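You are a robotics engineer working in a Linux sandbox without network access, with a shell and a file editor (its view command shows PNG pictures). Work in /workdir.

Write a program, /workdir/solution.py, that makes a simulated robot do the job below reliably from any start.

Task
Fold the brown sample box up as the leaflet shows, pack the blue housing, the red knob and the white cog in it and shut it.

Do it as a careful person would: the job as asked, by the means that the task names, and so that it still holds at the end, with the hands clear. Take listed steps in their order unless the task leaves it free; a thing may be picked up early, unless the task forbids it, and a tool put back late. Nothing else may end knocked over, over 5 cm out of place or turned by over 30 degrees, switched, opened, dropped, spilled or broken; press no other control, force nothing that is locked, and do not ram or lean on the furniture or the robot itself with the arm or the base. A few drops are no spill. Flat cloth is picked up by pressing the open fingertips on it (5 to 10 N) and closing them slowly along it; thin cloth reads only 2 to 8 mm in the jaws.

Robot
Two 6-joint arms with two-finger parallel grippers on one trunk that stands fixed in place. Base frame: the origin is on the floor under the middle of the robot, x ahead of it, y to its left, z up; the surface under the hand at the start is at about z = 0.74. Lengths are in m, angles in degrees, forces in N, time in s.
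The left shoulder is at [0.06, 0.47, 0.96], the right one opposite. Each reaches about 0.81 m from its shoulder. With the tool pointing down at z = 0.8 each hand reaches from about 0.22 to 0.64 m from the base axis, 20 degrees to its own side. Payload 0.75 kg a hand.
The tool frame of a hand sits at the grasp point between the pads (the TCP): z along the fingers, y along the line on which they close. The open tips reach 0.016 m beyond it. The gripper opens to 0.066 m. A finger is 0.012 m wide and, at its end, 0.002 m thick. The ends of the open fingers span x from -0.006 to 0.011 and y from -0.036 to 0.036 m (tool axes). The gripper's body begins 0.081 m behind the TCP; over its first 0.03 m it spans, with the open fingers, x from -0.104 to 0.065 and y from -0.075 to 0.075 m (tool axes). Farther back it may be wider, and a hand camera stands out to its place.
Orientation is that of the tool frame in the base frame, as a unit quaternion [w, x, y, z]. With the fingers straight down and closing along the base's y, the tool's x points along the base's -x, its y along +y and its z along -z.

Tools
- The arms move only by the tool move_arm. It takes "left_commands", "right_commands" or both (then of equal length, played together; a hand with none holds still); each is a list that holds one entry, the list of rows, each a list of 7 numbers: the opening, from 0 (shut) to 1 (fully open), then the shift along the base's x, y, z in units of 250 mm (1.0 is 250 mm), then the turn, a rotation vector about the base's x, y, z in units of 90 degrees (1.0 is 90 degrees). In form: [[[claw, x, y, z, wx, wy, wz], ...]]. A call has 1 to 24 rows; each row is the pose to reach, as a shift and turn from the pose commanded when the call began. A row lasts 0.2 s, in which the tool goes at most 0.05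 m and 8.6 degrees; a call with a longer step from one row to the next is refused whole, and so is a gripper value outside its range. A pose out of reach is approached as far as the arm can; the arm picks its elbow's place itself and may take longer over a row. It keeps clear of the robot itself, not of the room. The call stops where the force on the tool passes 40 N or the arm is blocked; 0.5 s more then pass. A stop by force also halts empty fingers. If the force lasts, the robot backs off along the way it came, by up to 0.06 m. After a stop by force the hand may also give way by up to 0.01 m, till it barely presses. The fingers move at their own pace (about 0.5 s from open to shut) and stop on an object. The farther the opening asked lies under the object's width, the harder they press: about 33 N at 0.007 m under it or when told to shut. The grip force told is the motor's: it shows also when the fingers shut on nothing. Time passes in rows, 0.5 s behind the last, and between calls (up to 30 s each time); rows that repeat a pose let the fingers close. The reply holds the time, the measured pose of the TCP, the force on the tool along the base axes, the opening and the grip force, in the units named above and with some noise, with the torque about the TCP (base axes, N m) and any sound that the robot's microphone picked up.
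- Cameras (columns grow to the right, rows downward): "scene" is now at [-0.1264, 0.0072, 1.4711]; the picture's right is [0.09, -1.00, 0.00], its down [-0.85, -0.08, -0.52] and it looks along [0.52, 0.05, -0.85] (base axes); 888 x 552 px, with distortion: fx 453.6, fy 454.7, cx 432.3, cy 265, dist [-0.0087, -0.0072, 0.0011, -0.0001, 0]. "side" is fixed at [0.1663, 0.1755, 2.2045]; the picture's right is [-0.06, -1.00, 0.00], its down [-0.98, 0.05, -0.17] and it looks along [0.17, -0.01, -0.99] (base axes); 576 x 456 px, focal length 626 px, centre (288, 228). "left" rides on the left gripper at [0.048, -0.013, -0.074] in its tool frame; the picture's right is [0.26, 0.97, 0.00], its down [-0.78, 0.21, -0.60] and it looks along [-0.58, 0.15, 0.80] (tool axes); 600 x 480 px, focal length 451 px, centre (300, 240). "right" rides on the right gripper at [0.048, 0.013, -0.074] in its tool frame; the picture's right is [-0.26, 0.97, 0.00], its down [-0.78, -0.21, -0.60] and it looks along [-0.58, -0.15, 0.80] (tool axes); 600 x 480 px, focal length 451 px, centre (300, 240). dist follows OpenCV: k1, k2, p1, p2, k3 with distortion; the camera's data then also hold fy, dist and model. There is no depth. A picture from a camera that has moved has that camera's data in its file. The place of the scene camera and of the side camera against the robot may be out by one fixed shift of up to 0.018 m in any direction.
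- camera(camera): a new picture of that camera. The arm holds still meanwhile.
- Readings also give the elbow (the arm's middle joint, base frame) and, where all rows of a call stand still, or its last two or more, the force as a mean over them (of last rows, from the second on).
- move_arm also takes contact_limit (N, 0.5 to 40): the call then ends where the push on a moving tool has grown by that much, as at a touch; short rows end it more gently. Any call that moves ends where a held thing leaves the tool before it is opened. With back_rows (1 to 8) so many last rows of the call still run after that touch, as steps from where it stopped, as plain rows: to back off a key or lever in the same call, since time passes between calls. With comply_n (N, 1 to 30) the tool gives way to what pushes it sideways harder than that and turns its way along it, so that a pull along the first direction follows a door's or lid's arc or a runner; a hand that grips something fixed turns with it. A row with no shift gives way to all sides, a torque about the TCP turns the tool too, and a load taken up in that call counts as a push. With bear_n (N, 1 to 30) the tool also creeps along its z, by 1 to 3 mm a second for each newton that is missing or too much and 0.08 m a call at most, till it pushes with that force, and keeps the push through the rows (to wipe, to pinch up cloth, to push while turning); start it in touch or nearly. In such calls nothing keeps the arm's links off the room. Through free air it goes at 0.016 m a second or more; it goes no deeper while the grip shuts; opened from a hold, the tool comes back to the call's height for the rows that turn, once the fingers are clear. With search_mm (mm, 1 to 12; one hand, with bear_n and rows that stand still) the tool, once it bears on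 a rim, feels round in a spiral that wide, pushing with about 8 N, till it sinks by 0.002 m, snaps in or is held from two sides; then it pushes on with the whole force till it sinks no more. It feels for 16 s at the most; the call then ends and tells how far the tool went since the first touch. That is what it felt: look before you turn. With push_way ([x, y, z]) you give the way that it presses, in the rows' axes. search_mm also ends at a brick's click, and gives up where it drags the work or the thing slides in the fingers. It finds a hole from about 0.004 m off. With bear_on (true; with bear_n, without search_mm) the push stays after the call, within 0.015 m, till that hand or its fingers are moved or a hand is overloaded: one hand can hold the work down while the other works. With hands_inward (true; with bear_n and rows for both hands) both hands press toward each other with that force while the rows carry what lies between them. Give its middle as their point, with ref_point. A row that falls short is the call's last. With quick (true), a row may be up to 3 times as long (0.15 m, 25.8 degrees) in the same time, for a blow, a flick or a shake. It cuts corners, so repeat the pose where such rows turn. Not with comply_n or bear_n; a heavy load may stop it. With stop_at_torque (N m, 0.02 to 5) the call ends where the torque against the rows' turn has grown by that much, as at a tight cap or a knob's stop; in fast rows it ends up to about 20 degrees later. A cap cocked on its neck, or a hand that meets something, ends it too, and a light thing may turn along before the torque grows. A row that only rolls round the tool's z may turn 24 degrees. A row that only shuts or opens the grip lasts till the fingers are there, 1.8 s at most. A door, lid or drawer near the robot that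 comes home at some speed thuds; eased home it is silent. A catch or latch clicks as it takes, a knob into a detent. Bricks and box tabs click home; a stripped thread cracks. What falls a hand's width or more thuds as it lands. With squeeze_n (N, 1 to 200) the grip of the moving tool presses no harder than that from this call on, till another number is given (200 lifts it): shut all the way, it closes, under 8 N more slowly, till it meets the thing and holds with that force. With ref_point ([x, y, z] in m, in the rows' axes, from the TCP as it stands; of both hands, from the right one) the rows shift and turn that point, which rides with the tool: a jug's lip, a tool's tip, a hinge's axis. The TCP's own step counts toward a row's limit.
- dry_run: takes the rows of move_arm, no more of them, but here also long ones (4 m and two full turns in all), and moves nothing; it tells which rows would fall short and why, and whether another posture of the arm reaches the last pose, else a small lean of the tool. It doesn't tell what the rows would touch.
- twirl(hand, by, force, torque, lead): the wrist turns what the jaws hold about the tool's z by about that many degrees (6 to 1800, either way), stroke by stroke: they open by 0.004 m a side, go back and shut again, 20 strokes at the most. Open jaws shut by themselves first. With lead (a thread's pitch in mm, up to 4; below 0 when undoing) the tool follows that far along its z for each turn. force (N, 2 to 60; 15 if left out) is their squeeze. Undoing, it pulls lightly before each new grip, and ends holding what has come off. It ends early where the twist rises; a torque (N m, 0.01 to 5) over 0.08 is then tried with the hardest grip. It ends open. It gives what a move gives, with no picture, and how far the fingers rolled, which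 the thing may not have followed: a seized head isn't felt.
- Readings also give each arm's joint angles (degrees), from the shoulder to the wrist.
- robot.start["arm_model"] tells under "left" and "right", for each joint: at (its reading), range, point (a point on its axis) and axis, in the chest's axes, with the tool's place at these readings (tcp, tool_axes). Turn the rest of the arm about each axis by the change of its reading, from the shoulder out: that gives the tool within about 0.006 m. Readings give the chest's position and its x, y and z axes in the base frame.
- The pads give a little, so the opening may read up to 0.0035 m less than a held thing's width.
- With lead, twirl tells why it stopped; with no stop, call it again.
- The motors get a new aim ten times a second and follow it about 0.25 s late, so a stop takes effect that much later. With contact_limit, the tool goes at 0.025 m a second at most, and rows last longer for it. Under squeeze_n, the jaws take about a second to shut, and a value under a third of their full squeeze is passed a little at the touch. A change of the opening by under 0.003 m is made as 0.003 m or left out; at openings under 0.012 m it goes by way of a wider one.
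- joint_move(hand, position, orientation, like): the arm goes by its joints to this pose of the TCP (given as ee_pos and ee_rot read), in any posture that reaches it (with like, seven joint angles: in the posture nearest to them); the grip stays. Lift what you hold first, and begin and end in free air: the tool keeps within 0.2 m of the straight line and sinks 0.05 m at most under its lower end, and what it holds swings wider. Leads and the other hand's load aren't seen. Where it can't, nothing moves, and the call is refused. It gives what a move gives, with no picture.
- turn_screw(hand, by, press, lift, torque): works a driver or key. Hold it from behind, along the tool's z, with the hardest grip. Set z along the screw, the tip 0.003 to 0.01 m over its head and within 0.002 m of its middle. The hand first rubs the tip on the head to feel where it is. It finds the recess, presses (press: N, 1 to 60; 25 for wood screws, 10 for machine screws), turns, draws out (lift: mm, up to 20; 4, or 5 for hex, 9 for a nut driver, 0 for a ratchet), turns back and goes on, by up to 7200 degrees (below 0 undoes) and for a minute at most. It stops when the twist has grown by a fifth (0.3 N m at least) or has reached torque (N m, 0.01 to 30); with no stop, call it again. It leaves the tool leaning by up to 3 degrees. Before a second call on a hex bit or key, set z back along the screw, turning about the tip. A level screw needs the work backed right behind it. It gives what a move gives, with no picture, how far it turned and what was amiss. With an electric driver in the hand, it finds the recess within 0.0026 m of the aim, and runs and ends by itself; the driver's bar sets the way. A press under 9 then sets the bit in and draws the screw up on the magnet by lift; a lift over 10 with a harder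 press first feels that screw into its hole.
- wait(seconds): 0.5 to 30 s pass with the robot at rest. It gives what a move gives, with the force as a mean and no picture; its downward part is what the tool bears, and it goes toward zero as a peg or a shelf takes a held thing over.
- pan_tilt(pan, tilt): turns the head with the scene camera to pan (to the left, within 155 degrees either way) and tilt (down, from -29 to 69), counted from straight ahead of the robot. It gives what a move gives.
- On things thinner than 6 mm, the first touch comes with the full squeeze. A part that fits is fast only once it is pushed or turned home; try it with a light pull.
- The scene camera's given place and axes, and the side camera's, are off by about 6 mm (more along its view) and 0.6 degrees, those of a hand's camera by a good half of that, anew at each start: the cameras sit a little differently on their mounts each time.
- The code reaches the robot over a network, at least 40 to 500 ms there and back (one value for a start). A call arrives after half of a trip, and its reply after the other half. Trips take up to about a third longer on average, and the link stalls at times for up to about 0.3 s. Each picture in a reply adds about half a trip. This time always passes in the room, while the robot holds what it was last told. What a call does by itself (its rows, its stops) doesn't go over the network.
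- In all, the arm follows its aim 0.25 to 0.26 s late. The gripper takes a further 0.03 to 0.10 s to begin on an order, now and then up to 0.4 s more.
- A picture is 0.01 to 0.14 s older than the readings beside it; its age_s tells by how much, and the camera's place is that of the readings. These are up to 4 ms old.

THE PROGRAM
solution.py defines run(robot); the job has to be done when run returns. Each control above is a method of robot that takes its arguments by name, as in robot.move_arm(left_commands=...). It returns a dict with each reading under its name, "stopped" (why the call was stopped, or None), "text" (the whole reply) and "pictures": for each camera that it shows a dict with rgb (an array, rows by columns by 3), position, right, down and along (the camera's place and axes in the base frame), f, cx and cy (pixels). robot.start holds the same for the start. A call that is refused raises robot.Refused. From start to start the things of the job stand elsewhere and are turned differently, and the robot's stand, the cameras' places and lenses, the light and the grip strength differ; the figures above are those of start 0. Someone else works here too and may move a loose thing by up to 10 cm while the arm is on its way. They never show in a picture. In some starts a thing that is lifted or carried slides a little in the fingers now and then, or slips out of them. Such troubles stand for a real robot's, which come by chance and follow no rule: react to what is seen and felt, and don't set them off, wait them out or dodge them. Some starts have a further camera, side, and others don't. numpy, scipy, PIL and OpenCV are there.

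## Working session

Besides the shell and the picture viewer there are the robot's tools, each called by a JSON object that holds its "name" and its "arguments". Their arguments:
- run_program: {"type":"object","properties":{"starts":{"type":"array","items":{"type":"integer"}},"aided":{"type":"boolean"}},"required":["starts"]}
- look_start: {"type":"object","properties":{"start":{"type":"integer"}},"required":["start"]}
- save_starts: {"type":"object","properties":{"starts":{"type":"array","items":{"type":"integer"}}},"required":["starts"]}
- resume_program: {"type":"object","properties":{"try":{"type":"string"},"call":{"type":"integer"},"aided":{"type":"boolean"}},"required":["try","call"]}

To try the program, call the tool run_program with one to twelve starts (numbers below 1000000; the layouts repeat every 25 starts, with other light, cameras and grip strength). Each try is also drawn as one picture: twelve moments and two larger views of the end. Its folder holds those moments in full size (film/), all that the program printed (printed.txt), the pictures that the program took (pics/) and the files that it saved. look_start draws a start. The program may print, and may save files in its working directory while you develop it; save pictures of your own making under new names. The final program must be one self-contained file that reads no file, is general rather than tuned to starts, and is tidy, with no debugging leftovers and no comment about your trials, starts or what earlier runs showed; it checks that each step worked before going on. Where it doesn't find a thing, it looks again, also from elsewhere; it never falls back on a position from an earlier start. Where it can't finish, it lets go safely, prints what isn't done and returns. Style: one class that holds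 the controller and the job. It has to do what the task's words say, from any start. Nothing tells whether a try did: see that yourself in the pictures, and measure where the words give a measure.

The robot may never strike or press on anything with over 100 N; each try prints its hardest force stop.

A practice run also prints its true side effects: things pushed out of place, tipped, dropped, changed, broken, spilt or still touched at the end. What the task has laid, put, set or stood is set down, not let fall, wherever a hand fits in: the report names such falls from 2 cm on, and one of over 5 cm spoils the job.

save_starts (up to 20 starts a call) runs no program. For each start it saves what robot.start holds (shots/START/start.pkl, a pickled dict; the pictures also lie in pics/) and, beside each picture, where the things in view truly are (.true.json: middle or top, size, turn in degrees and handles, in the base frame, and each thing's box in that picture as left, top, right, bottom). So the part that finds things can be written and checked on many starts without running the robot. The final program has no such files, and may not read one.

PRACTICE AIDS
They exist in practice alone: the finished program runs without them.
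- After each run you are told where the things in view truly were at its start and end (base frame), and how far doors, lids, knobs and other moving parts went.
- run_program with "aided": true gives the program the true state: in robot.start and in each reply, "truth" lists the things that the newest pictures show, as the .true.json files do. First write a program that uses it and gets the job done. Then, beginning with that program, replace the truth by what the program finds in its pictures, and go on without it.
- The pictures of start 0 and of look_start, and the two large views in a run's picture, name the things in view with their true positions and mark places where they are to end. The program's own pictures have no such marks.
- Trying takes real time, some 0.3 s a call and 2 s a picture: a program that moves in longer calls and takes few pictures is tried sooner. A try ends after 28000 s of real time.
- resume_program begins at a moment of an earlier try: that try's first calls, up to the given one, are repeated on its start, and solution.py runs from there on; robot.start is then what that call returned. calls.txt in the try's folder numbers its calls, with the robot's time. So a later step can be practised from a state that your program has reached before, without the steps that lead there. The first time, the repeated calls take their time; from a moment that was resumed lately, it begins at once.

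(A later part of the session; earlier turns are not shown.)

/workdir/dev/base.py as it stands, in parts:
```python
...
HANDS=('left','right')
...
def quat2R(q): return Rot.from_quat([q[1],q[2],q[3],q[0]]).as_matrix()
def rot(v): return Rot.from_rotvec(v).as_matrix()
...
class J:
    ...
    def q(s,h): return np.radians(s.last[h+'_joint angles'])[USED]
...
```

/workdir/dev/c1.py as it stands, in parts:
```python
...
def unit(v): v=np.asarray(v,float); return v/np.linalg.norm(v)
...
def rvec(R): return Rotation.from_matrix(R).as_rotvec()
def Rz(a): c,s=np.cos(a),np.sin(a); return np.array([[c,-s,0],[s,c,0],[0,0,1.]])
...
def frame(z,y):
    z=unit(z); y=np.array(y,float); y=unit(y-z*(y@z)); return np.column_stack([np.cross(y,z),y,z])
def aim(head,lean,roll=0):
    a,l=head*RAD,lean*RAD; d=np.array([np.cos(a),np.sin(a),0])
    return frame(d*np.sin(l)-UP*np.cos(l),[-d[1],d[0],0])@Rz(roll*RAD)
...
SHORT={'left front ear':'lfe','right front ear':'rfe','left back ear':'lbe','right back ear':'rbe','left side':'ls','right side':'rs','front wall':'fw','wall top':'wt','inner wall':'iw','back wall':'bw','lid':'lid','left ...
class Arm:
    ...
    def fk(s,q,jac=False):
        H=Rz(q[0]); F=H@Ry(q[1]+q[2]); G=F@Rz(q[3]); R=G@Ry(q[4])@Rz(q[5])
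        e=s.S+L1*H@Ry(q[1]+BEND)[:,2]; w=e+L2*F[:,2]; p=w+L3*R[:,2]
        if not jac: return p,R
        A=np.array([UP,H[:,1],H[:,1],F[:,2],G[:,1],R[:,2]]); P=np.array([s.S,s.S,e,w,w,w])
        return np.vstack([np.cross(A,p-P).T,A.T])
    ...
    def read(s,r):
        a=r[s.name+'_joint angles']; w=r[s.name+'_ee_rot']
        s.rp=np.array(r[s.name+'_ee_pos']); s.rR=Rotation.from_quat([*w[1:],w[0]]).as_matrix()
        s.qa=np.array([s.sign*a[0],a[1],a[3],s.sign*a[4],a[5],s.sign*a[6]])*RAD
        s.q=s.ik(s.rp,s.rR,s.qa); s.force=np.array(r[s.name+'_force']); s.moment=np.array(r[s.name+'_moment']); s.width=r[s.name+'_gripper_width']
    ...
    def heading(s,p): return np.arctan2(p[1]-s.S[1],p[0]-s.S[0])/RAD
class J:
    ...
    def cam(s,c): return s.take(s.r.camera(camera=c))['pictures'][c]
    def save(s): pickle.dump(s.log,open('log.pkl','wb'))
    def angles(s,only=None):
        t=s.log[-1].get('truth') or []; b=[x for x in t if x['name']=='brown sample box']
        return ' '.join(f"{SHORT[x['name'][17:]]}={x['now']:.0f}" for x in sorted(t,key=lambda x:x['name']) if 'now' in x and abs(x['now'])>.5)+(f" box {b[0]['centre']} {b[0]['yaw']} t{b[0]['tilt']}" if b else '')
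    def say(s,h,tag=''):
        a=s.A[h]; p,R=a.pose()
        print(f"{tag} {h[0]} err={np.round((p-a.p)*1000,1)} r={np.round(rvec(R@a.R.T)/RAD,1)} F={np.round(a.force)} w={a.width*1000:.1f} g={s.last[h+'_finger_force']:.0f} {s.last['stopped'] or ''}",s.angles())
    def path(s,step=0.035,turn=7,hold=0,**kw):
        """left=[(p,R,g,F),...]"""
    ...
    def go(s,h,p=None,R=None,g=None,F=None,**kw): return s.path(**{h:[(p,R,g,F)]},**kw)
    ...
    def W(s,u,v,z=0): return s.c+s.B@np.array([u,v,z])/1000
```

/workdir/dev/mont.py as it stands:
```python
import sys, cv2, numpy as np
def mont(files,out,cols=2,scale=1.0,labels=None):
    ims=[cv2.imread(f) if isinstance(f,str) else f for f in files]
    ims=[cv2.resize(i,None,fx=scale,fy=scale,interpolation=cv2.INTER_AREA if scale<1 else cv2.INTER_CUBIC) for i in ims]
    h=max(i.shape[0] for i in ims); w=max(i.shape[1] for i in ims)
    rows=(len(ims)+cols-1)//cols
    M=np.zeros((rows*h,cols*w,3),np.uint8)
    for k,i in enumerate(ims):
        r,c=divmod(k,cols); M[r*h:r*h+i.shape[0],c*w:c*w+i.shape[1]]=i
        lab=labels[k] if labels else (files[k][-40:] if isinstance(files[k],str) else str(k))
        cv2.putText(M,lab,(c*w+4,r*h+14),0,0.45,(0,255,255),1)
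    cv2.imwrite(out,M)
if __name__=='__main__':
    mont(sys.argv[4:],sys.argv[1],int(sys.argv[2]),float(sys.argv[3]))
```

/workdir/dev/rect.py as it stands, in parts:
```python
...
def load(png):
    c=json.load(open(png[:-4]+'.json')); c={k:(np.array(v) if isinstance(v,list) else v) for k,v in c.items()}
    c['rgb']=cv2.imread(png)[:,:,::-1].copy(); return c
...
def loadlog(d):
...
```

View /workdir/v/m2.png

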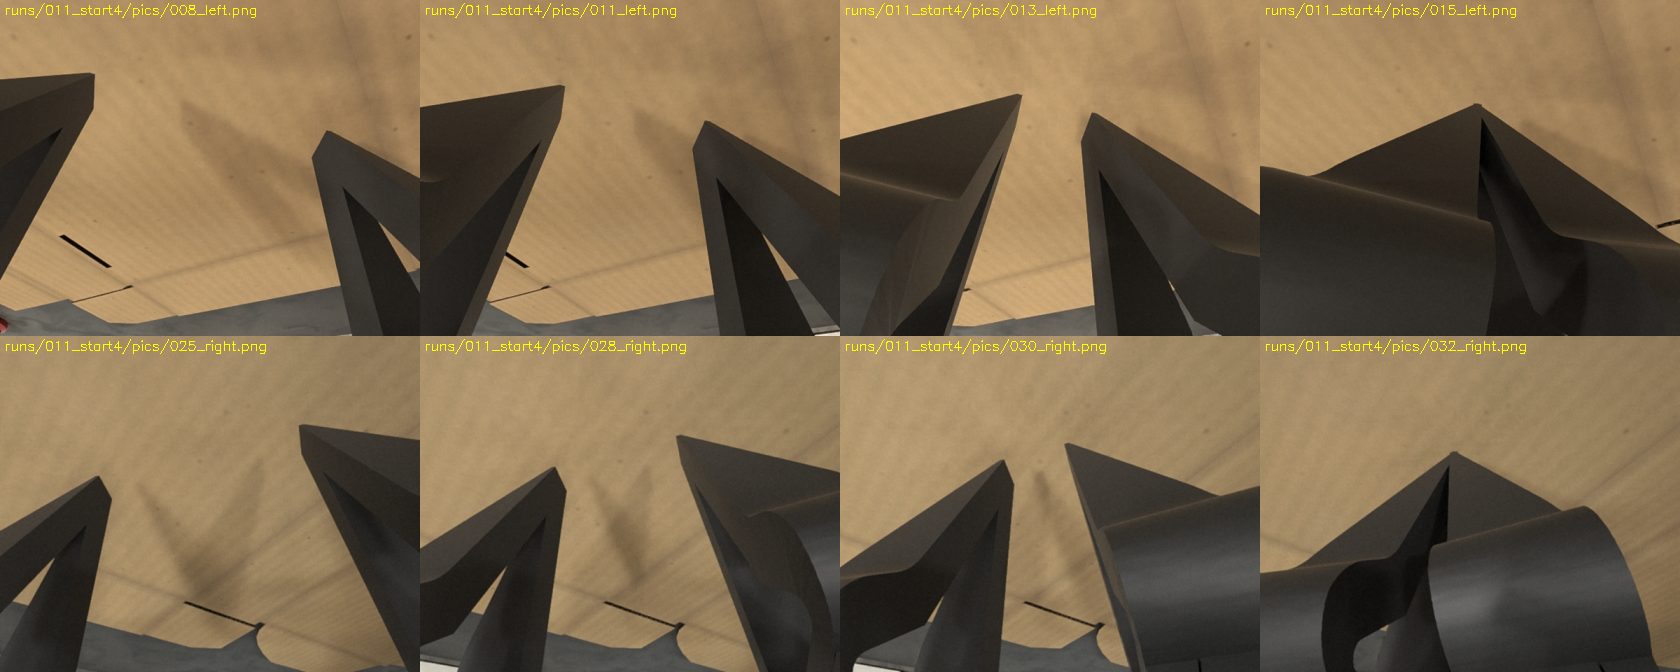

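```bash
cd /workdir/dev && cat > fing.py <<'EOF'
import numpy as np, cv2, pickle, glob
from scipy.ndimage import map_coordinates
from scipy.optimize import least_squares
from base import rot, quat2R, HANDS
from rect import load, loadlog
from mont import mont
np.set_printoptions(suppress=True,linewidth=200,precision=2)
CAM={'left':np.array([48.27,-13.17,-74.21,0.2562,0.9666,-0.0006,-0.7762,0.2053,-0.5961,-0.5761,0.1532,0.8029]),'right':np.array([48.28,13.0,-75.3,-0.2563,0.9666,-0.0002,-0.7758,-0.2058,-0.5965,-0.5766,-0.1528,0.8026])}
def pts(g,w):
    P=[];T=[];S=[]; w=w+g[7]
    for s in(1,-1):
        a=np.array([g[0],s*w,g[6]]); b=np.array([g[1],s*w,g[6]]); c=np.array([g[0],s*(w+g[5]),g[6]])
        for p,q,n in((b,a,8),(b+25*np.array([g[2],0,-1]),b,12),(c,c+25*np.array([g[3],s*g[4],-1]),12)):
            for t in np.linspace(.15,.85,n): P.append(p+t*(q-p)); T.append((q-p)/np.linalg.norm(q-p)); S.append(s)
    return np.array(P),np.array(T),np.array(S)
def proj(h,m,P):
    A=CAM[h][3:].reshape(3,3)@rot(np.radians(m[3:])).T; d=(P-CAM[h][:3]-m[:3])@A.T
    return np.array([300,240])+450.7*d[:,:2]/d[:,2:]
def match(h,m,g,w,im,rng):
    P,T,S=pts(g,w); q=proj(h,m,P); t=proj(h,m,P+T*.1)-q; n=np.c_[t[:,1],-t[:,0]]*S[:,None]; n/=np.linalg.norm(n,axis=1)[:,None]
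    s=np.arange(-rng-2,rng+2.1,.5); pp=q[:,None]+n[:,None]*s[None,:,None]; v=map_coordinates(im,[pp[...,1],pp[...,0]],order=1,mode='nearest')
    d=v[:,4:]-v[:,:-4]; k=np.clip(d.argmax(1),1,d.shape[1]-2); i=np.arange(len(k)); a,b,c=d[i,k-1],d[i,k],d[i,k+1]
    return q+n*(s[k+2]+.25*np.clip((a-c)/np.minimum(a-2*b+c,-1e-6),-1,1))[:,None],n,b
g=np.array([5,-5,-.1,.2,.35,.7,16,0]); data=[]; K=[]
for st,hs in((4,HANDS),(0,HANDS),(1,('right',))):
    L=loadlog(f'../runs/011_start{st}')
    for h in hs:
        K.append((st,h))
        for l in [l for l in L if h in l['cams']][1:4]:
            c=load(l['files'][h]); p=np.array(l[h+'_ee_pos']); R=quat2R(l[h+'_ee_rot'])
            data.append((len(K)-1,h,l[h+'_gripper_width']*500,cv2.GaussianBlur(c['rgb'][...,0].astype(np.float32),(0,0),1.),c['rgb']))
        print(st,h,R.T@(c['position']-p)*1000,c['f'],c['cx'],c['cy'],[d[2] for d in data[-3:]])
m=np.zeros((len(K),6))
for rng in(45,30,20,14,10,7,5,4,3):
    M=[match(d[1],m[d[0]],g,d[2],d[3],rng) for d in data]
    def res(x):
        m=x[8:].reshape(-1,6); r=[(m/[3,3,3,.35,.35,.35]).ravel(),[(x[6]-16)*3,x[7]]]
        for d,(t,n,b) in zip(data,M):
            e=((proj(d[1],m[d[0]],pts(x[:8],d[2])[0])-t)*n).sum(1)*(b>10); r+=[e/(1+(e/(rng/3))**2)**.4/max(1,rng/4)]
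        return np.concatenate(r)
    x=least_squares(res,np.r_[g,m.ravel()],max_nfev=6).x; g=x[:8]; m=x[8:].reshape(-1,6)
print(g,np.median(np.abs(res(x)))); print(m)
ims=[]
for d in data[:6]:
    im=d[4][60:340,60:540,::-1].copy()
    for a in proj(d[1],m[d[0]],pts(g,d[2])[0]): cv2.circle(im,(int(round(a[0]-60)),int(round(a[1]-60))),1,(0,255,0),-1)
    ims.append(im)
mont(ims,'../v/m1.png',3,1)
EOF
python3 fing.py
```

```text
4 left [ 48.09 -13.15 -74.34] 450.7 300.0 240.0 [33.050000000000004, 20.0, 10.0]
4 right [ 48.16  12.93 -75.36] 450.7 300.0 240.0 [33.050000000000004, 20.0, 10.0]
0 left [ 48.36 -13.26 -74.02] 450.7 300.0 240.0 [33.0, 20.0, 10.0]
0 right [ 48.44  12.98 -75.24] 450.7 300.0 240.0 [33.0, 20.0, 10.0]
1 right [ 48.38  13.09 -75.21] 450.7 300.0 240.0 [33.0, 20.049999999999997, 9.950000000000001]
[ 6.3  -4.18 -0.13  0.21  0.41  0.84 15.98  0.37] 0.2571129190538906
[[-5.82  1.9   8.5   0.14  0.03  0.27]
 [ 1.2   3.04 -0.74 -0.74  0.32  0.25]
 [ 0.31  2.85 -3.43  0.46 -0.14 -0.14]
 [ 1.21 -1.25  1.63 -0.6  -0.23  0.12]
 [ 3.1  -0.74 -4.17 -0.64  0.01  0.25]]
```

```bash
cd /workdir/dev && cat > vis1.py <<'EOF'
# ---- box model (mm in the blank's frame) ----
def _rect(u0,u1,v0,v1): return [(u0,v0),(u1,v0),(u1,v1),(u0,v1)]
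def _sym(half): return half+[(-u,v) for u,v in half[::-1]]
PANELS={'base':(None,_rect(-91.5,91.5,-81.6,81.6),None,None),
 'fw':('base',_rect(-91.5,91.5,-134.8,-81.6),(0,-81.6),(-1,0)),
 'wt':('fw',_rect(-89,89,-141.6,-134.8),(0,-134.8),(-1,0)),
 'iw':('wt',_sym([(85.5,-191),(88.5,-141.6)]),(0,-141.6),(-1,0)),
 'bw':('base',_rect(-90,90,81.6,134.5),(0,81.6),(1,0)),
 'lid':('bw',_rect(-87,87,134.5,287.5),(0,134.5),(1,0)),
 'fl':('lid',_sym([(82,287.5),(70,331)]),(0,287.5),(1,0))}
for _n,_s in(('l',-1),('r',1)):
    _m=lambda P:[(u*_s,v) for u,v in P][::_s]
    PANELS[_n+'s']=('base',_m(_rect(91.5,144.5,-78.2,78.2)),(91.5*_s,0),(0,-_s))
    PANELS[_n+'fe']=(_n+'s',_m([(93,-137),(133,-137),(143,-118),(143,-78.2),(93,-78.2)]),(0,-78.2),(-1,0))
    PANELS[_n+'be']=(_n+'s',_m([(93,78.2),(143,78.2),(143,118),(133,137),(93,137)]),(0,78.2),(1,0))
    PANELS[_n+'w']=('lid',_m([(87,139),(98,143),(110,153),(122,170),(132,189),(132,262),(87,279)]),(87*_s,0),(0,-_s))
NAMES=list(PANELS); TABLE=.74
def panel_frames(pose,ang):
    """pose (x,y,yaw); returns name -> (R,t) taking flat coordinates (m, z=0 mid-plane) to the base frame"""
    F={'base':(Rz(pose[2]),np.array([pose[0],pose[1],TABLE+.0015]))}
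    for n,a in zip(NAMES[1:],ang):
        par,_,pt,ax=PANELS[n]; R,t=F[par]; Q=rot(np.array([*ax,0])*a); c=np.array([*pt,0])/1000
        F[n]=(R@Q,t+R@(c-Q@c))
    return F
POLY={n:np.array(PANELS[n][1])/1000 for n in NAMES}
def _inside(poly,xy,grow=0):
    d=np.roll(poly,-1,0)-poly; N=np.c_[d[:,1],-d[:,0]]/np.linalg.norm(d,axis=1)[:,None]
    return (xy@N.T-(poly*N).sum(1)<grow).all(1)
def _samples(step=.004):
    out=[]
    for i,n in enumerate(NAMES):
        for a,b in zip(POLY[n],np.roll(POLY[n],-1,0)):
            L=np.linalg.norm(b-a); k=max(1,int(L/step)); d=(b-a)/L; N=np.array([d[1],-d[0]]); P=a+np.outer((np.arange(k)+.5)/k,b-a)
            joined=np.any([_inside(POLY[m],P+N*3e-4) for m in NAMES if m!=n],0)
            out+=[(i,*p,0,*N,0,j) for p,j in zip(P,joined)]
    return np.array(out)
SAMPLES=_samples()
def cast(F,o,X):
    """least share of the way from o to X at which a panel is met"""
    best=np.full(len(X),np.inf); who=np.full(len(X),-1)
    for i,n in enumerate(NAMES):
        R,t=F[n]; a=(o-t)@R; d=(X-o)@R
        for z in(-.0015,.0015):
            s=(z-a[2])/np.where(np.abs(d[:,2])<1e-9,1e-9,d[:,2]); hit=(s>0)&(s<best)&_inside(POLY[n],a[:2]+s[:,None]*d[:,:2])
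            best[hit]=s[hit]; who[hit]=i
    return best,who
def project(c,o,A,X):
    d=(X-o)@A; z=np.maximum(d[:,2],1e-3); x,y=d[:,0]/z,d[:,1]/z
    if c.get('dist') is not None:
        k1,k2,p1,p2,k3=c['dist']; r2=np.minimum(x*x+y*y,3); k=1+r2*(k1+r2*(k2+r2*k3))
        x,y=x*k+2*p1*x*y+p2*(r2+2*x*x), y*k+p1*(r2+2*y*y)+2*p2*x*y
    return np.c_[c['cx']+c['f']*x,c['cy']+c.get('fy',c['f'])*y]
def axes(c):
    u,_,vt=np.linalg.svd(np.column_stack([c['right'],c['down'],c['along']])); return u@vt
def brown(rgb):
    f=cv2.GaussianBlur(rgb.astype(np.float32),(0,0),0.8)
    return f[...,0]-f[...,2]-0.6*np.abs(f[...,0]+f[...,2]-2*f[...,1])
def edge_search(im,q,n,reach,mask=None):
    """strongest fall of im along n within reach of q"""
    s=np.arange(-reach-1.5,reach+1.6,.5); P=q[:,None]+n[:,None]*s[None,:,None]; at=[P[...,1],P[...,0]]
    v=map_coordinates(im,at,order=1,cval=np.nan)
    if mask is not None: v[map_coordinates(mask,at,order=0)>0]=np.nan
    g=np.nan_to_num(v[:,:-4]-v[:,4:]); k=g.argmax(1); i=np.arange(len(k)); ok=(k>0)&(k<g.shape[1]-1)
    k=np.clip(k,1,g.shape[1]-2); a,b,d=g[i,k-1],g[i,k],g[i,k+1]
    return q+n*(s[k+2]+.25*np.clip((a-d)/np.minimum(a-2*b+d,-1e-6),-1,1))[:,None],b*ok
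def finger_lines(width):
    P=[];T=[]; w=width*500+.37
    for s in(1,-1):
        a,b,c=np.array([[6.3,s*w,16],[-4.2,s*w,16],[6.3,s*(w+.84),16]])
        for p,q,n in((b,a,8),(b+25*np.array([-.13,0,-1]),b,12),(c,c+25*np.array([.21,s*.41,-1]),12)):
            P+=[p+t*(q-p) for t in np.linspace(.15,.85,n)]; T+=[s*unit(q-p)]*n
    return np.array(P)/1000,np.array(T)
def finger_hull(width,s):
    w=width/2
    return np.array([(x,s*(w+y),z) for z,x0,x1,y1 in((.016,-.0042,.0063,.001),(-.035,-.011,.018,.023),(-.05,-.013,.028,.035)) for x in(x0,x1) for y in(0,y1)])
def gauss_newton(res,x,info,x0,scale,active):
    for _ in range(3):
        r=res(x); Jm=np.zeros((len(r),len(x)))
        for k in active: d=x.copy(); d[k]+=1e-5; Jm[:,k]=(res(d)-r)/1e-5
        w=1/(scale*scale+r*r)/(1+(r/scale/2)**2); H=Jm.T@(Jm*w[:,None])+info
        x=x-np.linalg.solve(H,Jm.T@(w*r)+info@(x-x0))
    return x,H,r
def fit_mount(c,o,A,width):
    im=-cv2.GaussianBlur(c['rgb'][...,0].astype(np.float32),(0,0),1.); P,T=finger_lines(width)
    view=lambda m,P:project(c,o+A@m[:3],A@rot(m[3:]),P)
    m=np.zeros(6); info=np.diag(1/np.array([.003,.003,.006,.006,.006,.006])**2)
    for reach in(50,40,30,20,14,10,7,5,4,3):
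        q=view(m,P); t=view(m,P+T*1e-4)-q; n=np.c_[t[:,1],-t[:,0]]/np.linalg.norm(t,axis=1)[:,None]
        to,st=edge_search(im,q,n,reach); ok=st>10
        m,H,r=gauss_newton(lambda m:((view(m,P)-to)*n).sum(1)[ok],m,info,0*m,max(1,reach/4),range(6))
    return o+A@m[:3],A@rot(m[3:]),ok.mean(),np.median(np.abs(r))
BOX,ANG,OFF,SCENE=slice(0,3),slice(3,17),{'left':slice(17,23),'right':slice(23,29)},slice(29,35)
class V(J):
    def __init__(s,robot):
        J.__init__(s,robot); s.x=np.zeros(35)
        s.P=np.diag(np.r_[.005,.005,.02,[1e-4]*14,[.01,.015,.015,.03,.03,.05]*2,.006,.006,.012,.01,.01,.01]**2)
        s.mount={}
        for h,a in s.A.items():
            c=robot.start['pictures'][h] if h in robot.start.get('pictures',{}) else s.cam(h)
            s.mount[h]=((np.array(c['position'])-a.rp)@a.rR,a.rR.T@axes(c))
    def truth_pose(s):
        b=s.T['brown sample box']; s.x[BOX]=[*b['centre'][:2],b['yaw']*RAD]; s.setbox()
    def truth_angles(s):
        for n,t in s.T.items():
            if 'now' in t: s.x[2+NAMES.index(SHORT[n[17:]])]=t['now']*RAD
    def setbox(s): s.c=np.array([*s.x[:2],TABLE]); s.B=Rz(s.x[2]); s.yaw=s.x[2]/RAD
    def calibrate(s,h):
        o,A,share,err=fit_mount(s.cam(h),*s.mount[h],s.A[h].width); print('mount',h,(o-s.mount[h][0])*1000,round(share,2),round(err,2)); s.mount[h]=(o,A)
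    def view(s,name,c,x):
        if name=='scene': A=axes(c); return np.array(c['position'])+A@x[SCENE][:3],A@rot(x[SCENE][3:])
        a=s.A[name]; p,R=a.fk(a.q+x[OFF[name]]); o,A=s.mount[name]; return p+R@o,R@A
    def loosen(s,sl,sd):
        i=np.arange(35)[sl]; s.P[i,i]+=np.square(sd)
    def look(s,name,reaches=(40,28,20,12,8,5,4,3),tag=None):
        c=s.cam(name); im=brown(c['rgb']); mask=np.zeros(im.shape,np.uint8)
        if name in HANDS:
            s.loosen(OFF[name],np.array([.15,.2,.2,.3,.3,.3])*RAD)
            for k in(1,-1): cv2.fillConvexPoly(mask,cv2.convexHull(project(c,*s.mount[name],finger_hull(s.A[name].width,k)).astype(np.int32)),1)
            mask=cv2.dilate(mask,np.ones((9,9)))
        S=SAMPLES[SAMPLES[:,7]==0]; idx=S[:,0].astype(int); x=s.x.copy(); info=np.linalg.inv(s.P)
        def world(x,P):
            F=panel_frames(x[BOX],x[ANG]); R=np.array([F[n][0] for n in NAMES]); t=np.array([F[n][1] for n in NAMES])
            return np.einsum('nij,nj->ni',R[idx],P)+t[idx]
        active=[k for k in np.r_[0:17,OFF[name] if name in HANDS else SCENE] if s.P[k,k]>1e-7]
        for reach in reaches:
            o,A=s.view(name,c,x); F=panel_frames(x[BOX],x[ANG])
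            face=np.sign(np.array([(o-F[n][1])@F[n][0][:,2] for n in NAMES]))[idx]
            P=S[:,1:4]+np.outer(face,[0,0,.0015]); X=world(x,P); q=project(c,o,A,X)
            t=project(c,o,A,world(x,P+np.cross(UP,S[:,4:7])*1e-4))-q; n=np.c_[t[:,1],-t[:,0]]/(np.linalg.norm(t,axis=1)[:,None]+1e-12)
            Y=world(x,P+S[:,4:7]*.005); n*=np.sign(((project(c,o,A,Y)-q)*n).sum(1))[:,None]
            to,st=edge_search(im,q,n,reach,mask)
            ok=(st>15)&((X-o)@A[:,2]>.03)&(cast(F,o,X)[0]>.98)&(cast(F,o,Y)[1]<0)
            def res(x): return ((project(c,*s.view(name,c,x),world(x,P))-to)*n).sum(1)[ok]
            x,H,r=gauss_newton(res,x,info,s.x,max(2,reach/4),active)
        s.x=x; s.P=np.linalg.inv(H); s.setbox()
        for h,a in s.A.items():
            a.off=x[OFF[h]].copy(); a.p,a.R=a.fk(a.qd+a.off)
        if tag:
            pic=c['rgb'][...,::-1].copy()
            for a,k in zip(q,ok):
                if np.abs(a).max()<2000: cv2.circle(pic,tuple(np.round(a).astype(int)),1,(0,255,0) if k else (0,0,255),-1)
            cv2.imwrite(tag+'.png',pic)
            print('look',name,ok.sum(),round(np.median(np.abs(r)),2),x[:2]*1000,round(s.yaw,1),x[OFF[name]]/RAD if name in HANDS else '')
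        return c
    def settle(s,h,n=2,tol=.001):
        a=s.A[h]
        for _ in range(n):
            if np.linalg.norm(a.pose()[0]-a.p)<tol: break
            e=a.qd-a.q; m=np.abs(e)>.08*RAD; a.bias+=e*m*(np.abs(a.way)>.99); a.way[m]=np.sign(e[m]); s.go(h,hold=1)
def at(p,R,y=0,x=.001,z=.016): return np.array(p)-R@np.array([x,y,z])
EOF
cat > e5.py <<'EOF'
def run(robot):
    j=V(robot); j.truth_pose(); h='right'; a=j.A[h]; o=j.L
    pk=np.array([.3,.36,1.02]); p=j.W(-20,-20,120)
    j.path(left=[(pk,aim(o.heading(pk),0))],right=[(p,aim(a.heading(p),20))],hold=2); j.settle(h); j.say(h)
    j.calibrate(h); j.look(h,tag='a')
    # pinch across the hinge of the left side
    k=-1; out=j.B@[k,0,0]; along=j.B@[0,1,0]
    R0=frame(-UP+along*np.tan(20*RAD),-out if (-out)@a.R[:,1]>0 else out); sg=np.sign(R0[:,1]@out)
    R0=rot(np.cross(UP,out)*2.6*RAD)@R0
    inner=j.W(k*85,-40,3)
    def pose(w,phi=0,dz=0):
        R=rot(np.cross(out,UP)*phi*RAD)@R0
        return at(inner+UP*dz,R,-sg*w/2000),R,w/66
    j.go(h,*pose(66,0,.05),hold=1); j.settle(h); j.look(h,tag='b'); inner=j.W(k*85,-40,3)
    j.go(h,*pose(66,0,.012),hold=1,step=.015); j.settle(h); j.look(h,tag='c'); inner=j.W(k*85,-40,3); j.say(h,'hover')
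    j.go(h,*pose(66,0,0),hold=1,step=.005); j.say(h,'touch')
    a.at=np.array([0,-sg*.02,.016])
    j.go(h,F=-UP*12,hold=1); j.say(h,'press'); j.cam(h)
    for w in(62,58,54):
        j.go(h,*pose(w),hold=2); j.say(h,f'w{w}')
    j.cam(h); a.at=np.array([0,-sg*.027,.016])
    for phi,w in((4,54),(8,52),(15,50),(25,48),(25,40),(15,30),(0,20),(0,8),(0,0)):
        j.go(h,*pose(w,phi),hold=1,turn=3); j.cam(h); j.say(h,f'phi{phi} w{w}')
    j.go(h,*pose(30),hold=2); j.say(h,'open')
    j.go(h,a.p+UP*.1,F=0*UP); j.cam('scene'); j.say(h,'up')
    j.save()
EOF
cd .. && cat dev/c1.py dev/vis1.py dev/e5.py > solution.py && python3 -c "import solution"
```

```text
(no output)
```

{"name": "run_program", "arguments": {"starts": [4], "aided": true}}

```text
start 4: the program ran to its end; ended at 38 s after 39 calls; force stops 1, the hardest at 43 N; side effects: none; picture: runs/012_start4/film.png
truly, at the start (base frame, m): brown sample box middle [0.435, -0.02, 0.741], turned -2.0 degrees; blue housing middle [0.62, 0.39, 0.75], turned 100.0 degrees; brown sample box inside top [0.435, -0.019, 0.743], turned -2.0 degrees; red knob middle [0.516, -0.27, 0.75], turned -91.0 degrees; white cog middle [0.295, -0.218, 0.75], turned -129.0 degrees; brown sample box left back ear middle [0.321, 0.091, 0.741], turned to 0.0 degrees (shut 90.0, open 0.0); brown sample box left lid wing middle [0.335, 0.198, 0.741], turned to 0.0 degrees (shut 90.0, open 0.0); brown sample box back wall middle [0.438, 0.088, 0.741], turned to -0.0 degrees (shut 90.0, open 0.0); brown sample box left side middle [0.317, -0.016, 0.741], turned to 0.0 degrees (shut 90.0, open 0.0); brown sample box lid middle [0.442, 0.191, 0.741], turned to 0.0 degrees (shut 90.0, open 0.0); brown sample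 box left front ear middle [0.313, -0.124, 0.741], turned to -0.0 degrees (shut 90.0, open 0.0); brown sample box front wall middle [0.431, -0.129, 0.741], turned to -0.0 degrees (shut 90.0, open 0.0); brown sample box wall top middle [0.43, -0.158, 0.741], turned to -0.0 degrees (shut 90.0, open 0.0); brown sample box inner wall middle [0.429, -0.188, 0.741], turned to -0.0 degrees (shut 90.0, open 0.0); brown sample box lid flap middle [0.446, 0.289, 0.741], turned to 0.0 degrees (shut 90.0, open 0.0); brown sample box right back ear middle [0.556, 0.083, 0.741], turned to 0.0 degrees (shut 90.0, open 0.0)
truly, at the end (base frame, m): brown sample box middle [0.435, -0.02, 0.742], turned -2.0 degrees; blue housing middle [0.62, 0.39, 0.75], turned 100.0 degrees; brown sample box inside top [0.435, -0.018, 0.743], turned -2.0 degrees; red knob middle [0.516, -0.27, 0.75], turned -91.0 degrees; white cog middle [0.295, -0.218, 0.75], turned -129.0 degrees; brown sample box left side middle [0.317, -0.016, 0.741], turned to -0.0 degrees (shut 90.0, open 0.0); brown sample box left front ear middle [0.314, -0.124, 0.742], turned to 0.1 degrees (shut 90.0, open 0.0); brown sample box front wall middle [0.432, -0.128, 0.742], turned to 0.0 degrees (shut 90.0, open 0.0); brown sample box wall top middle [0.431, -0.158, 0.742], turned to -0.0 degrees (shut 90.0, open 0.0); brown sample box left back ear middle [0.321, 0.091, 0.742], turned to 0.0 degrees (shut 90.0, open 0.0); brown sample box inner wall middle [0.43, -0.188, 0.742], turned to -0.0 degrees (shut 90.0, open 0.0); brown sample box back wall middle [0.439, 0.088, 0.742], turned to -0.0 degrees (shut 90.0, open 0.0); brown sample box right side middle [0.553, -0.024, 0.742], turned to 0.0 degrees (shut 90.0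, open 0.0); brown sample box right front ear middle [0.55, -0.131, 0.742], turned to 0.0 degrees (shut 90.0, open 0.0); brown sample box left lid wing middle [0.335, 0.198, 0.742], turned to 0.0 degrees (shut 90.0, open 0.0); brown sample box right back ear middle [0.557, 0.083, 0.742], turned to 0.0 degrees (shut 90.0, open 0.0)
truly, parts that move: brown sample box left back ear turns from 90 (shut) to 0 (open) degrees: 0 at the start, 0 to 0 on the way, 0 at the end; brown sample box left lid wing turns from 90 (shut) to 0 (open) degrees: 0 at the start, 0 to 0 on the way, 0 at the end; brown sample box back wall turns from 90 (shut) to 0 (open) degrees: -0 at the start, -0 to -0 on the way, -0 at the end; brown sample box left side turns from 90 (shut) to 0 (open) degrees: 0 at the start, 0 to 8.2 on the way, -0 at the end; brown sample box lid turns from 90 (shut) to 0 (open) degrees: 0 at the start, 0 to 0 on the way, 0 at the end; brown sample box left front ear turns from 90 (shut) to 0 (open) degrees: -0 at the start, -0 to 0.1 on the way, 0.1 at the end; brown sample box front wall turns from 90 (shut) to 0 (open) degrees: -0 at the start, -0 to 0.1 on the way, 0 at the end; brown sample box wall top turns from 90 (shut) to 0 (open) degrees: -0 at the start, -0 to -0 on the way, -0 at the end
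hover r err=[-0.4 -0.6 -1.4] r=[-0.   0.2  0.1] F=[ 6.  9. -7.] w=66.1 g=0   box [0.435, -0.02, 0.741] -2.0 t0
touch r err=[-0.7 -0.8  1. ] r=[ 0.2 -0.1  0.3] F=[-0. -2.  4.] w=66.1 g=0   box [0.435, -0.02, 0.741] -2.0 t0
press r err=[-1.3 -0.8  0.3] r=[ 0.2 -0.1  0.5] F=[ 6.  8. 12.] w=65.9 g=0   box [0.435, -0.02, 0.741] -2.0 t0
w62 r err=[-2.  -1.6  0.3] r=[-0.3 -0.2  1.2] F=[-2. -2. 15.] w=62.3 g=1   box [0.435, -0.02, 0.742] -2.0 t0
w58 r err=[-2.2 -1.7  0.5] r=[-0.5  0.1  1.2] F=[-4. -5. 17.] w=58.3 g=0   box [0.435, -0.02, 0.742] -2.0 t0
w54 r err=[-3.8 -1.7  0.5] r=[-0.6  0.2  1.1] F=[-5. -6. 18.] w=56.7 g=8   box [0.435, -0.02, 0.742] -2.0 t0
phi4 w54 r err=[-3.8 -2.2 -0. ] r=[-1.   0.   1.1] F=[-4. -3. 18.] w=56.5 g=8  ls=4 box [0.435, -0.02, 0.741] -2.0 t0
phi8 w52 r err=[-4.8 -2.4 -0.4] r=[-1.2 -0.5  1.1] F=[-5. -4. 18.] w=56.3 g=13  ls=8 box [0.435, -0.02, 0.741] -2.0 t0
phi15 w50 r err=[-4.7 -2.6 -1.1] r=[-1.7 -0.9  1.8] F=[-6. -4. 16.] w=49.5 g=0   box [0.435, -0.02, 0.742] -2.0 t0
phi25 w48 r err=[-5.5 -2.6 -1.8] r=[-2.7 -2.   2.4] F=[-8. -4. 22.] w=48.8 g=0   box [0.435, -0.02, 0.742] -2.0 t0
phi25 w40 r err=[-5.5 -3.6 -2.9] r=[-2.6 -1.7  2.1] F=[-9. -6. 21.] w=38.2 g=0   box [0.435, -0.02, 0.742] -2.0 t0
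phi15 w30 r err=[-8.  -3.9 -1.2] r=[-2.2 -0.5  1.3] F=[ 1.  4. 14.] w=31.1 g=0   box [0.435, -0.02, 0.742] -2.0 t0
phi0 w20 r err=[-8.3 -3.1  0.8] r=[-1.1  1.2  0. ] F=[ 2.  4. 11.] w=19.4 g=0   box [0.435, -0.021, 0.742] -2.0 t0
phi0 w8 r err=[-14.6  -2.6   0.1] r=[-1.5  1.9  0.2] F=[-14. -15.  26.] w=7.4 g=1   box [0.435, -0.02, 0.742] -2.0 t0
STOP stopped in row 2 (right hand): the force on the tool passed its limit at 43 N (the readings are from after the stop); the commanded pose is now the measured one []
STOP r err=[-17.   -1.2  -0.1] r=[-1.3  1.9  0.2] F=[4. 4. 2.] w=0.0 g=0 stopped in row 2 (right hand): the force on the tool passed its limit at 43 N (the readings are from after the stop); the commanded pose is now the measured one  box [0.435, -0.02, 0.742] -2.0 t0
phi0 w0 r err=[0. 0. 0.] r=[0. 0. 0.] F=[4. 4. 2.] w=0.0 g=0 stopped in row 2 (right hand): the force on the tool passed its limit at 43 N (the readings are from after the stop); the commanded pose is now the measured one  box [0.435, -0.02, 0.742] -2.0 t0
open r err=[1.  2.7 2.2] r=[ 0.2 -1.1 -0.3] F=[ 6.  7. -4.] w=30.1 g=1   box [0.435, -0.02, 0.742] -2.0 t0
up r err=[ 2.1  1.4 -2.5] r=[-0.4 -1.7 -0.6] F=[ 1.  0. -7.] w=30.1 g=0   box [0.435, -0.02, 0.742] -2.0 t0
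```

```bash
cd /workdir && head -4 runs/012_start4/printed.txt; f=($(ls runs/012_start4/pics/*_right.png)); python3 dev/mont.py v/m2.png 3 0.9 runs/012_start4/a.png runs/012_start4/c.png ${f[5]} ${f[6]} ${f[8]} ${f[9]}
```

```text
 r err=[ 1.2  0.7 -0.6] r=[-0.1 -0.  -0.1] F=[10. 10. -2.] w=66.1 g=0   box [0.435, -0.02, 0.741] -2.0 t0
mount right [ 1.62  2.92 -0.57] 0.89 0.39
look right 92 0.13 [434.84 -19.38] -1.6 [-0.19  0.2   0.26 -0.55  1.01  1.85]
look right 162 0.23 [433.23 -19.88] -1.7 [-0.42  0.11  0.46 -0.23  0.56  1.69]
```

View /workdir/v/m2.png

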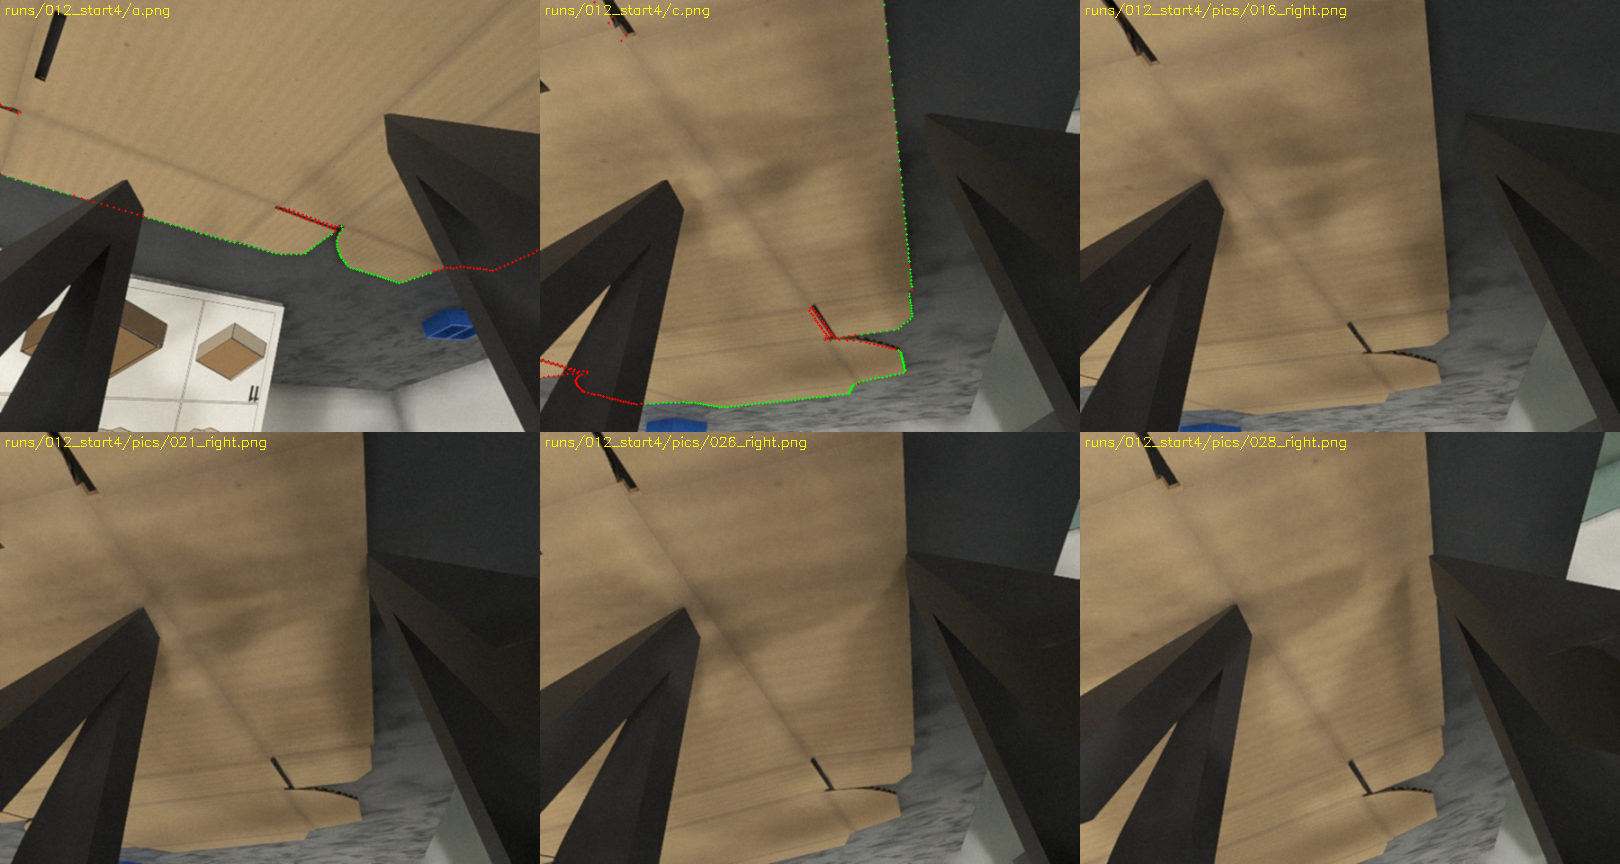

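```bash
cd /workdir && python3 - <<'EOF'
s=open('dev/e5.py').read()
i=s.index("    for w in(62,58,54)")
s=s[:i]+'''    j.go(h,*pose(58),hold=2); j.say(h,'w58')
    j.go(h,*pose(57)[:2],0,hold=5,squeeze_n=8); j.say(h,'sq')
    a.at=np.array([0,-sg*.027,.016])
    for phi in(4,8,12,17,23,30,38,46):
        j.go(h,*pose(a.width*1000,phi)[:2],hold=1,turn=3); j.cam(h); j.say(h,f'phi{phi}')
        if a.width<.04: break
    j.go(h,g=1,hold=3); j.cam(h); j.say(h,'open')
    j.go(h,a.p+UP*.1,F=0*UP); j.cam('scene'); j.say(h,'up')
    j.save()
'''
s=s.replace("-UP*12","-UP*14").replace(",tag='a'","").replace(",tag='b'","").replace(",tag='c'","")
open('dev/e5.py','w').write(s)
EOF
cat dev/c1.py dev/vis1.py dev/e5.py > solution.py
```

```text
(no output)
```

{"name": "run_program", "arguments": {"starts": [4], "aided": true}}

```text
start 4: the program ran to its end; ended at 34 s after 28 calls; force stops 0; side effects: none; picture: runs/013_start4/film.png
truly, at the start (base frame, m): brown sample box middle [0.435, -0.02, 0.741], turned -2.0 degrees; blue housing middle [0.62, 0.39, 0.75], turned 100.0 degrees; brown sample box inside top [0.435, -0.019, 0.743], turned -2.0 degrees; red knob middle [0.516, -0.27, 0.75], turned -91.0 degrees; white cog middle [0.295, -0.218, 0.75], turned -129.0 degrees; brown sample box left back ear middle [0.321, 0.091, 0.741], turned to 0.0 degrees (shut 90.0, open 0.0); brown sample box left lid wing middle [0.335, 0.198, 0.741], turned to 0.0 degrees (shut 90.0, open 0.0); brown sample box back wall middle [0.438, 0.088, 0.741], turned to -0.0 degrees (shut 90.0, open 0.0); brown sample box left side middle [0.317, -0.016, 0.741], turned to 0.0 degrees (shut 90.0, open 0.0); brown sample box lid middle [0.442, 0.191, 0.741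], turned to 0.0 degrees (shut 90.0, open 0.0); brown sample box left front ear middle [0.313, -0.124, 0.741], turned to -0.0 degrees (shut 90.0, open 0.0); brown sample box front wall middle [0.431, -0.129, 0.741], turned to -0.0 degrees (shut 90.0, open 0.0); brown sample box wall top middle [0.43, -0.158, 0.741], turned to -0.0 degrees (shut 90.0, open 0.0); brown sample box inner wall middle [0.429, -0.188, 0.741], turned to -0.0 degrees (shut 90.0, open 0.0); brown sample box lid flap middle [0.446, 0.289, 0.741], turned to 0.0 degrees (shut 90.0, open 0.0); brown sample box right back ear middle [0.556, 0.083, 0.741], turned to 0.0 degrees (shut 90.0, open 0.0)
truly, at the end (base frame, m): brown sample box middle [0.438, -0.019, 0.742], turned -2.0 degrees; blue housing middle [0.62, 0.39, 0.75], turned 100.0 degrees; brown sample box inside top [0.438, -0.017, 0.743], turned -2.0 degrees; red knob middle [0.516, -0.27, 0.75], turned -91.0 degrees; white cog middle [0.295, -0.218, 0.75], turned -129.0 degrees; brown sample box left front ear middle [0.317, -0.123, 0.742], turned to 0.0 degrees (shut 90.0, open 0.0); brown sample box left side middle [0.319, -0.015, 0.742], turned to 0.0 degrees (shut 90.0, open 0.0); brown sample box front wall middle [0.435, -0.127, 0.742], turned to 0.0 degrees (shut 90.0, open 0.0); brown sample box wall top middle [0.434, -0.157, 0.742], turned to 0.0 degrees (shut 90.0, open 0.0); brown sample box inner wall middle [0.433, -0.186, 0.742], turned to 0.0 degrees (shut 90.0, open 0.0); brown sample box left back ear middle [0.323, 0.092, 0.742], turned to 0.0 degrees (shut 90.0, open 0.0); brown sample box back wall middle [0.441, 0.09, 0.741], turned to -0.0 degrees (shut 90.0, open 0.0); brown sample box right front ear middle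 [0.553, -0.129, 0.742], turned to 0.0 degrees (shut 90.0, open 0.0); brown sample box right side middle [0.556, -0.022, 0.742], turned to 0.0 degrees (shut 90.0, open 0.0); brown sample box left lid wing middle [0.336, 0.199, 0.742], turned to 0.0 degrees (shut 90.0, open 0.0); brown sample box right back ear middle [0.558, 0.086, 0.742], turned to 0.0 degrees (shut 90.0, open 0.0)
truly, parts that move: brown sample box left back ear turns from 90 (shut) to 0 (open) degrees: 0 at the start, 0 to 0 on the way, 0 at the end; brown sample box left lid wing turns from 90 (shut) to 0 (open) degrees: 0 at the start, 0 to 0 on the way, 0 at the end; brown sample box back wall turns from 90 (shut) to 0 (open) degrees: -0 at the start, -0 to -0 on the way, -0 at the end; brown sample box left side turns from 90 (shut) to 0 (open) degrees: 0 at the start, 0 to 8.4 on the way, 0 at the end; brown sample box lid turns from 90 (shut) to 0 (open) degrees: 0 at the start, 0 to 0 on the way, 0 at the end; brown sample box left front ear turns from 90 (shut) to 0 (open) degrees: -0 at the start, -0 to -0 on the way, 0 at the end; brown sample box front wall turns from 90 (shut) to 0 (open) degrees: -0 at the start, -0 to -0 on the way, 0 at the end; brown sample box wall top turns from 90 (shut) to 0 (open) degrees: -0 at the start, -0 to -0 on the way, 0 at the end
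 r err=[ 1.2  0.7 -0.6] r=[-0.1 -0.  -0.1] F=[10. 10. -2.] w=66.1 g=0   box [0.435, -0.02, 0.741] -2.0 t0
mount right [ 1.62  2.92 -0.57] 0.89 0.39
hover r err=[-0.6 -1.9 -2. ] r=[-0.2 -0.  -0.1] F=[ 7.  9. -7.] w=66.1 g=0   box [0.435, -0.02, 0.741] -2.0 t0
touch r err=[-1.1 -2.9  0.9] r=[-0.2  0.2  0. ] F=[-4. -7.  5.] w=66.1 g=0   box [0.435, -0.02, 0.741] -2.0 t0
press r err=[-1.4 -2.5  0.3] r=[-0.2 -0.1  0.6] F=[ 5.  4. 19.] w=66.1 g=0   box [0.435, -0.02, 0.742] -2.0 t0
w58 r err=[-3.2 -3.3  0.5] r=[-0.3 -0.1  1. ] F=[-3. -3. 20.] w=58.1 g=1   box [0.435, -0.02, 0.742] -2.0 t0
sq r err=[-2.8 -3.2  0.5] r=[-0.6 -0.1  1. ] F=[-5. -6. 19.] w=57.1 g=5   box [0.435, -0.02, 0.742] -2.0 t0
phi4 r err=[-2.4 -3.8 -0. ] r=[-0.7 -0.3  1. ] F=[-5. -5. 20.] w=56.9 g=5  ls=4 box [0.435, -0.02, 0.742] -2.0 t0
phi8 r err=[-2.3 -4.1 -0.3] r=[-1.1 -0.3  1.1] F=[-4. -3. 20.] w=56.7 g=5  ls=8 box [0.435, -0.02, 0.741] -2.0 t0
phi12 r err=[ 3.5 -5.4 -2.1] r=[-1.5 -1.3  1.6] F=[-2. -0. 16.] w=41.4 g=0   box [0.435, -0.02, 0.742] -2.0 t0
phi17 r err=[ 4.2 -7.6 -4. ] r=[-2.  -1.6  1.3] F=[ 1.  4. 15.] w=18.2 g=0   box [0.434, -0.02, 0.742] -2.0 t0
STOP None ["right hand out of reach, approached as far as the arm can: row 1 (row 1: the arm can't take that pose from this posture; short by 0.0 m and 3.0 degrees)"]
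STOP r err=[-0.2 -4.5  1.9] r=[-2.1 -1.2  1.2] F=[-5. -1.  8.] w=65.2 g=0   box [0.438, -0.018, 0.741] -2.0 t0
open r err=[0. 0. 0.] r=[0. 0. 0.] F=[-5. -1.  8.] w=65.2 g=0   box [0.438, -0.018, 0.741] -2.0 t0
up r err=[ -0.2 -15.1 -30.4] r=[-1.6 -1.6 -1.6] F=[ 0.  1. -7.] w=66.1 g=0   box [0.438, -0.019, 0.742] -2.0 t0
```

```bash
cd /workdir && cat > dev/e6.py <<'EOF'
def run(robot):
    j=V(robot); j.truth_pose(); h='right'; a=j.A[h]; o=j.L
    pk=np.array([.3,.36,1.02]); p=j.W(-20,-20,120)
    j.path(left=[(pk,aim(o.heading(pk),0))],right=[(p,aim(a.heading(p),20))],hold=2); j.settle(h)
    j.calibrate(h); j.look(h)
    k=-1
    for lean,sq,dphi,ins,tilt in((0,8,2,85,2.6),(0,16,2,85,2.6),(0,16,8,85,2.6),(0,12,2,81,5)):
        out=j.B@[k,0,0]; along=j.B@[0,1,0]
        R0=frame(-UP+along*np.tan(lean*RAD),-out if (-out)@a.R[:,1]>0 else out); sg=np.sign(R0[:,1]@out)
        R0=rot(np.cross(UP,out)*tilt*RAD)@R0
        def pose(w,phi=0,dz=0):
            R=rot(np.cross(out,UP)*phi*RAD)@R0
            return at(inner+UP*dz,R,-sg*w/2000),R,w/66
        inner=j.W(k*ins,-40,3)
        j.go(h,*pose(66,0,.03),0*UP,hold=1,squeeze_n=200); j.settle(h); j.loosen(BOX,[.004,.004,.02]); j.look(h); inner=j.W(k*ins,-40,3)
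        j.go(h,*pose(66,0,.008),hold=1,step=.015); j.settle(h)
        j.go(h,*pose(66,0,0),hold=1,step=.005)
        a.at=np.array([0,-sg*.02,.016])
        j.go(h,F=-UP*(8+sq*.7),hold=1)
        j.go(h,*pose(144.5-ins-2)[:2],0,hold=7,squeeze_n=sq); j.say(h,'sq')
        a.at=np.array([0,-sg*.027,.016]); res=[]
        for phi in np.arange(dphi,41,dphi):
            j.go(h,*pose(a.width*1000,phi)[:2],turn=8)
            res.append(f"{rvec(a.pose()[1]@R0.T)@np.cross(out,UP)/RAD:.1f}:{j.T['brown sample box left side']['now']:.1f}/{a.width*1000:.1f}/{a.moment@np.cross(out,UP):.2f}")
            if a.width<.05: break
        print(' '.join(res))
        j.go(h,F=0*UP); j.go(h,a.p+UP*.03,g=1,squeeze_n=200); j.say(h,'up')
    j.save()
EOF
cat dev/c1.py dev/vis1.py dev/e6.py > solution.py
```

```text
(no output)
```

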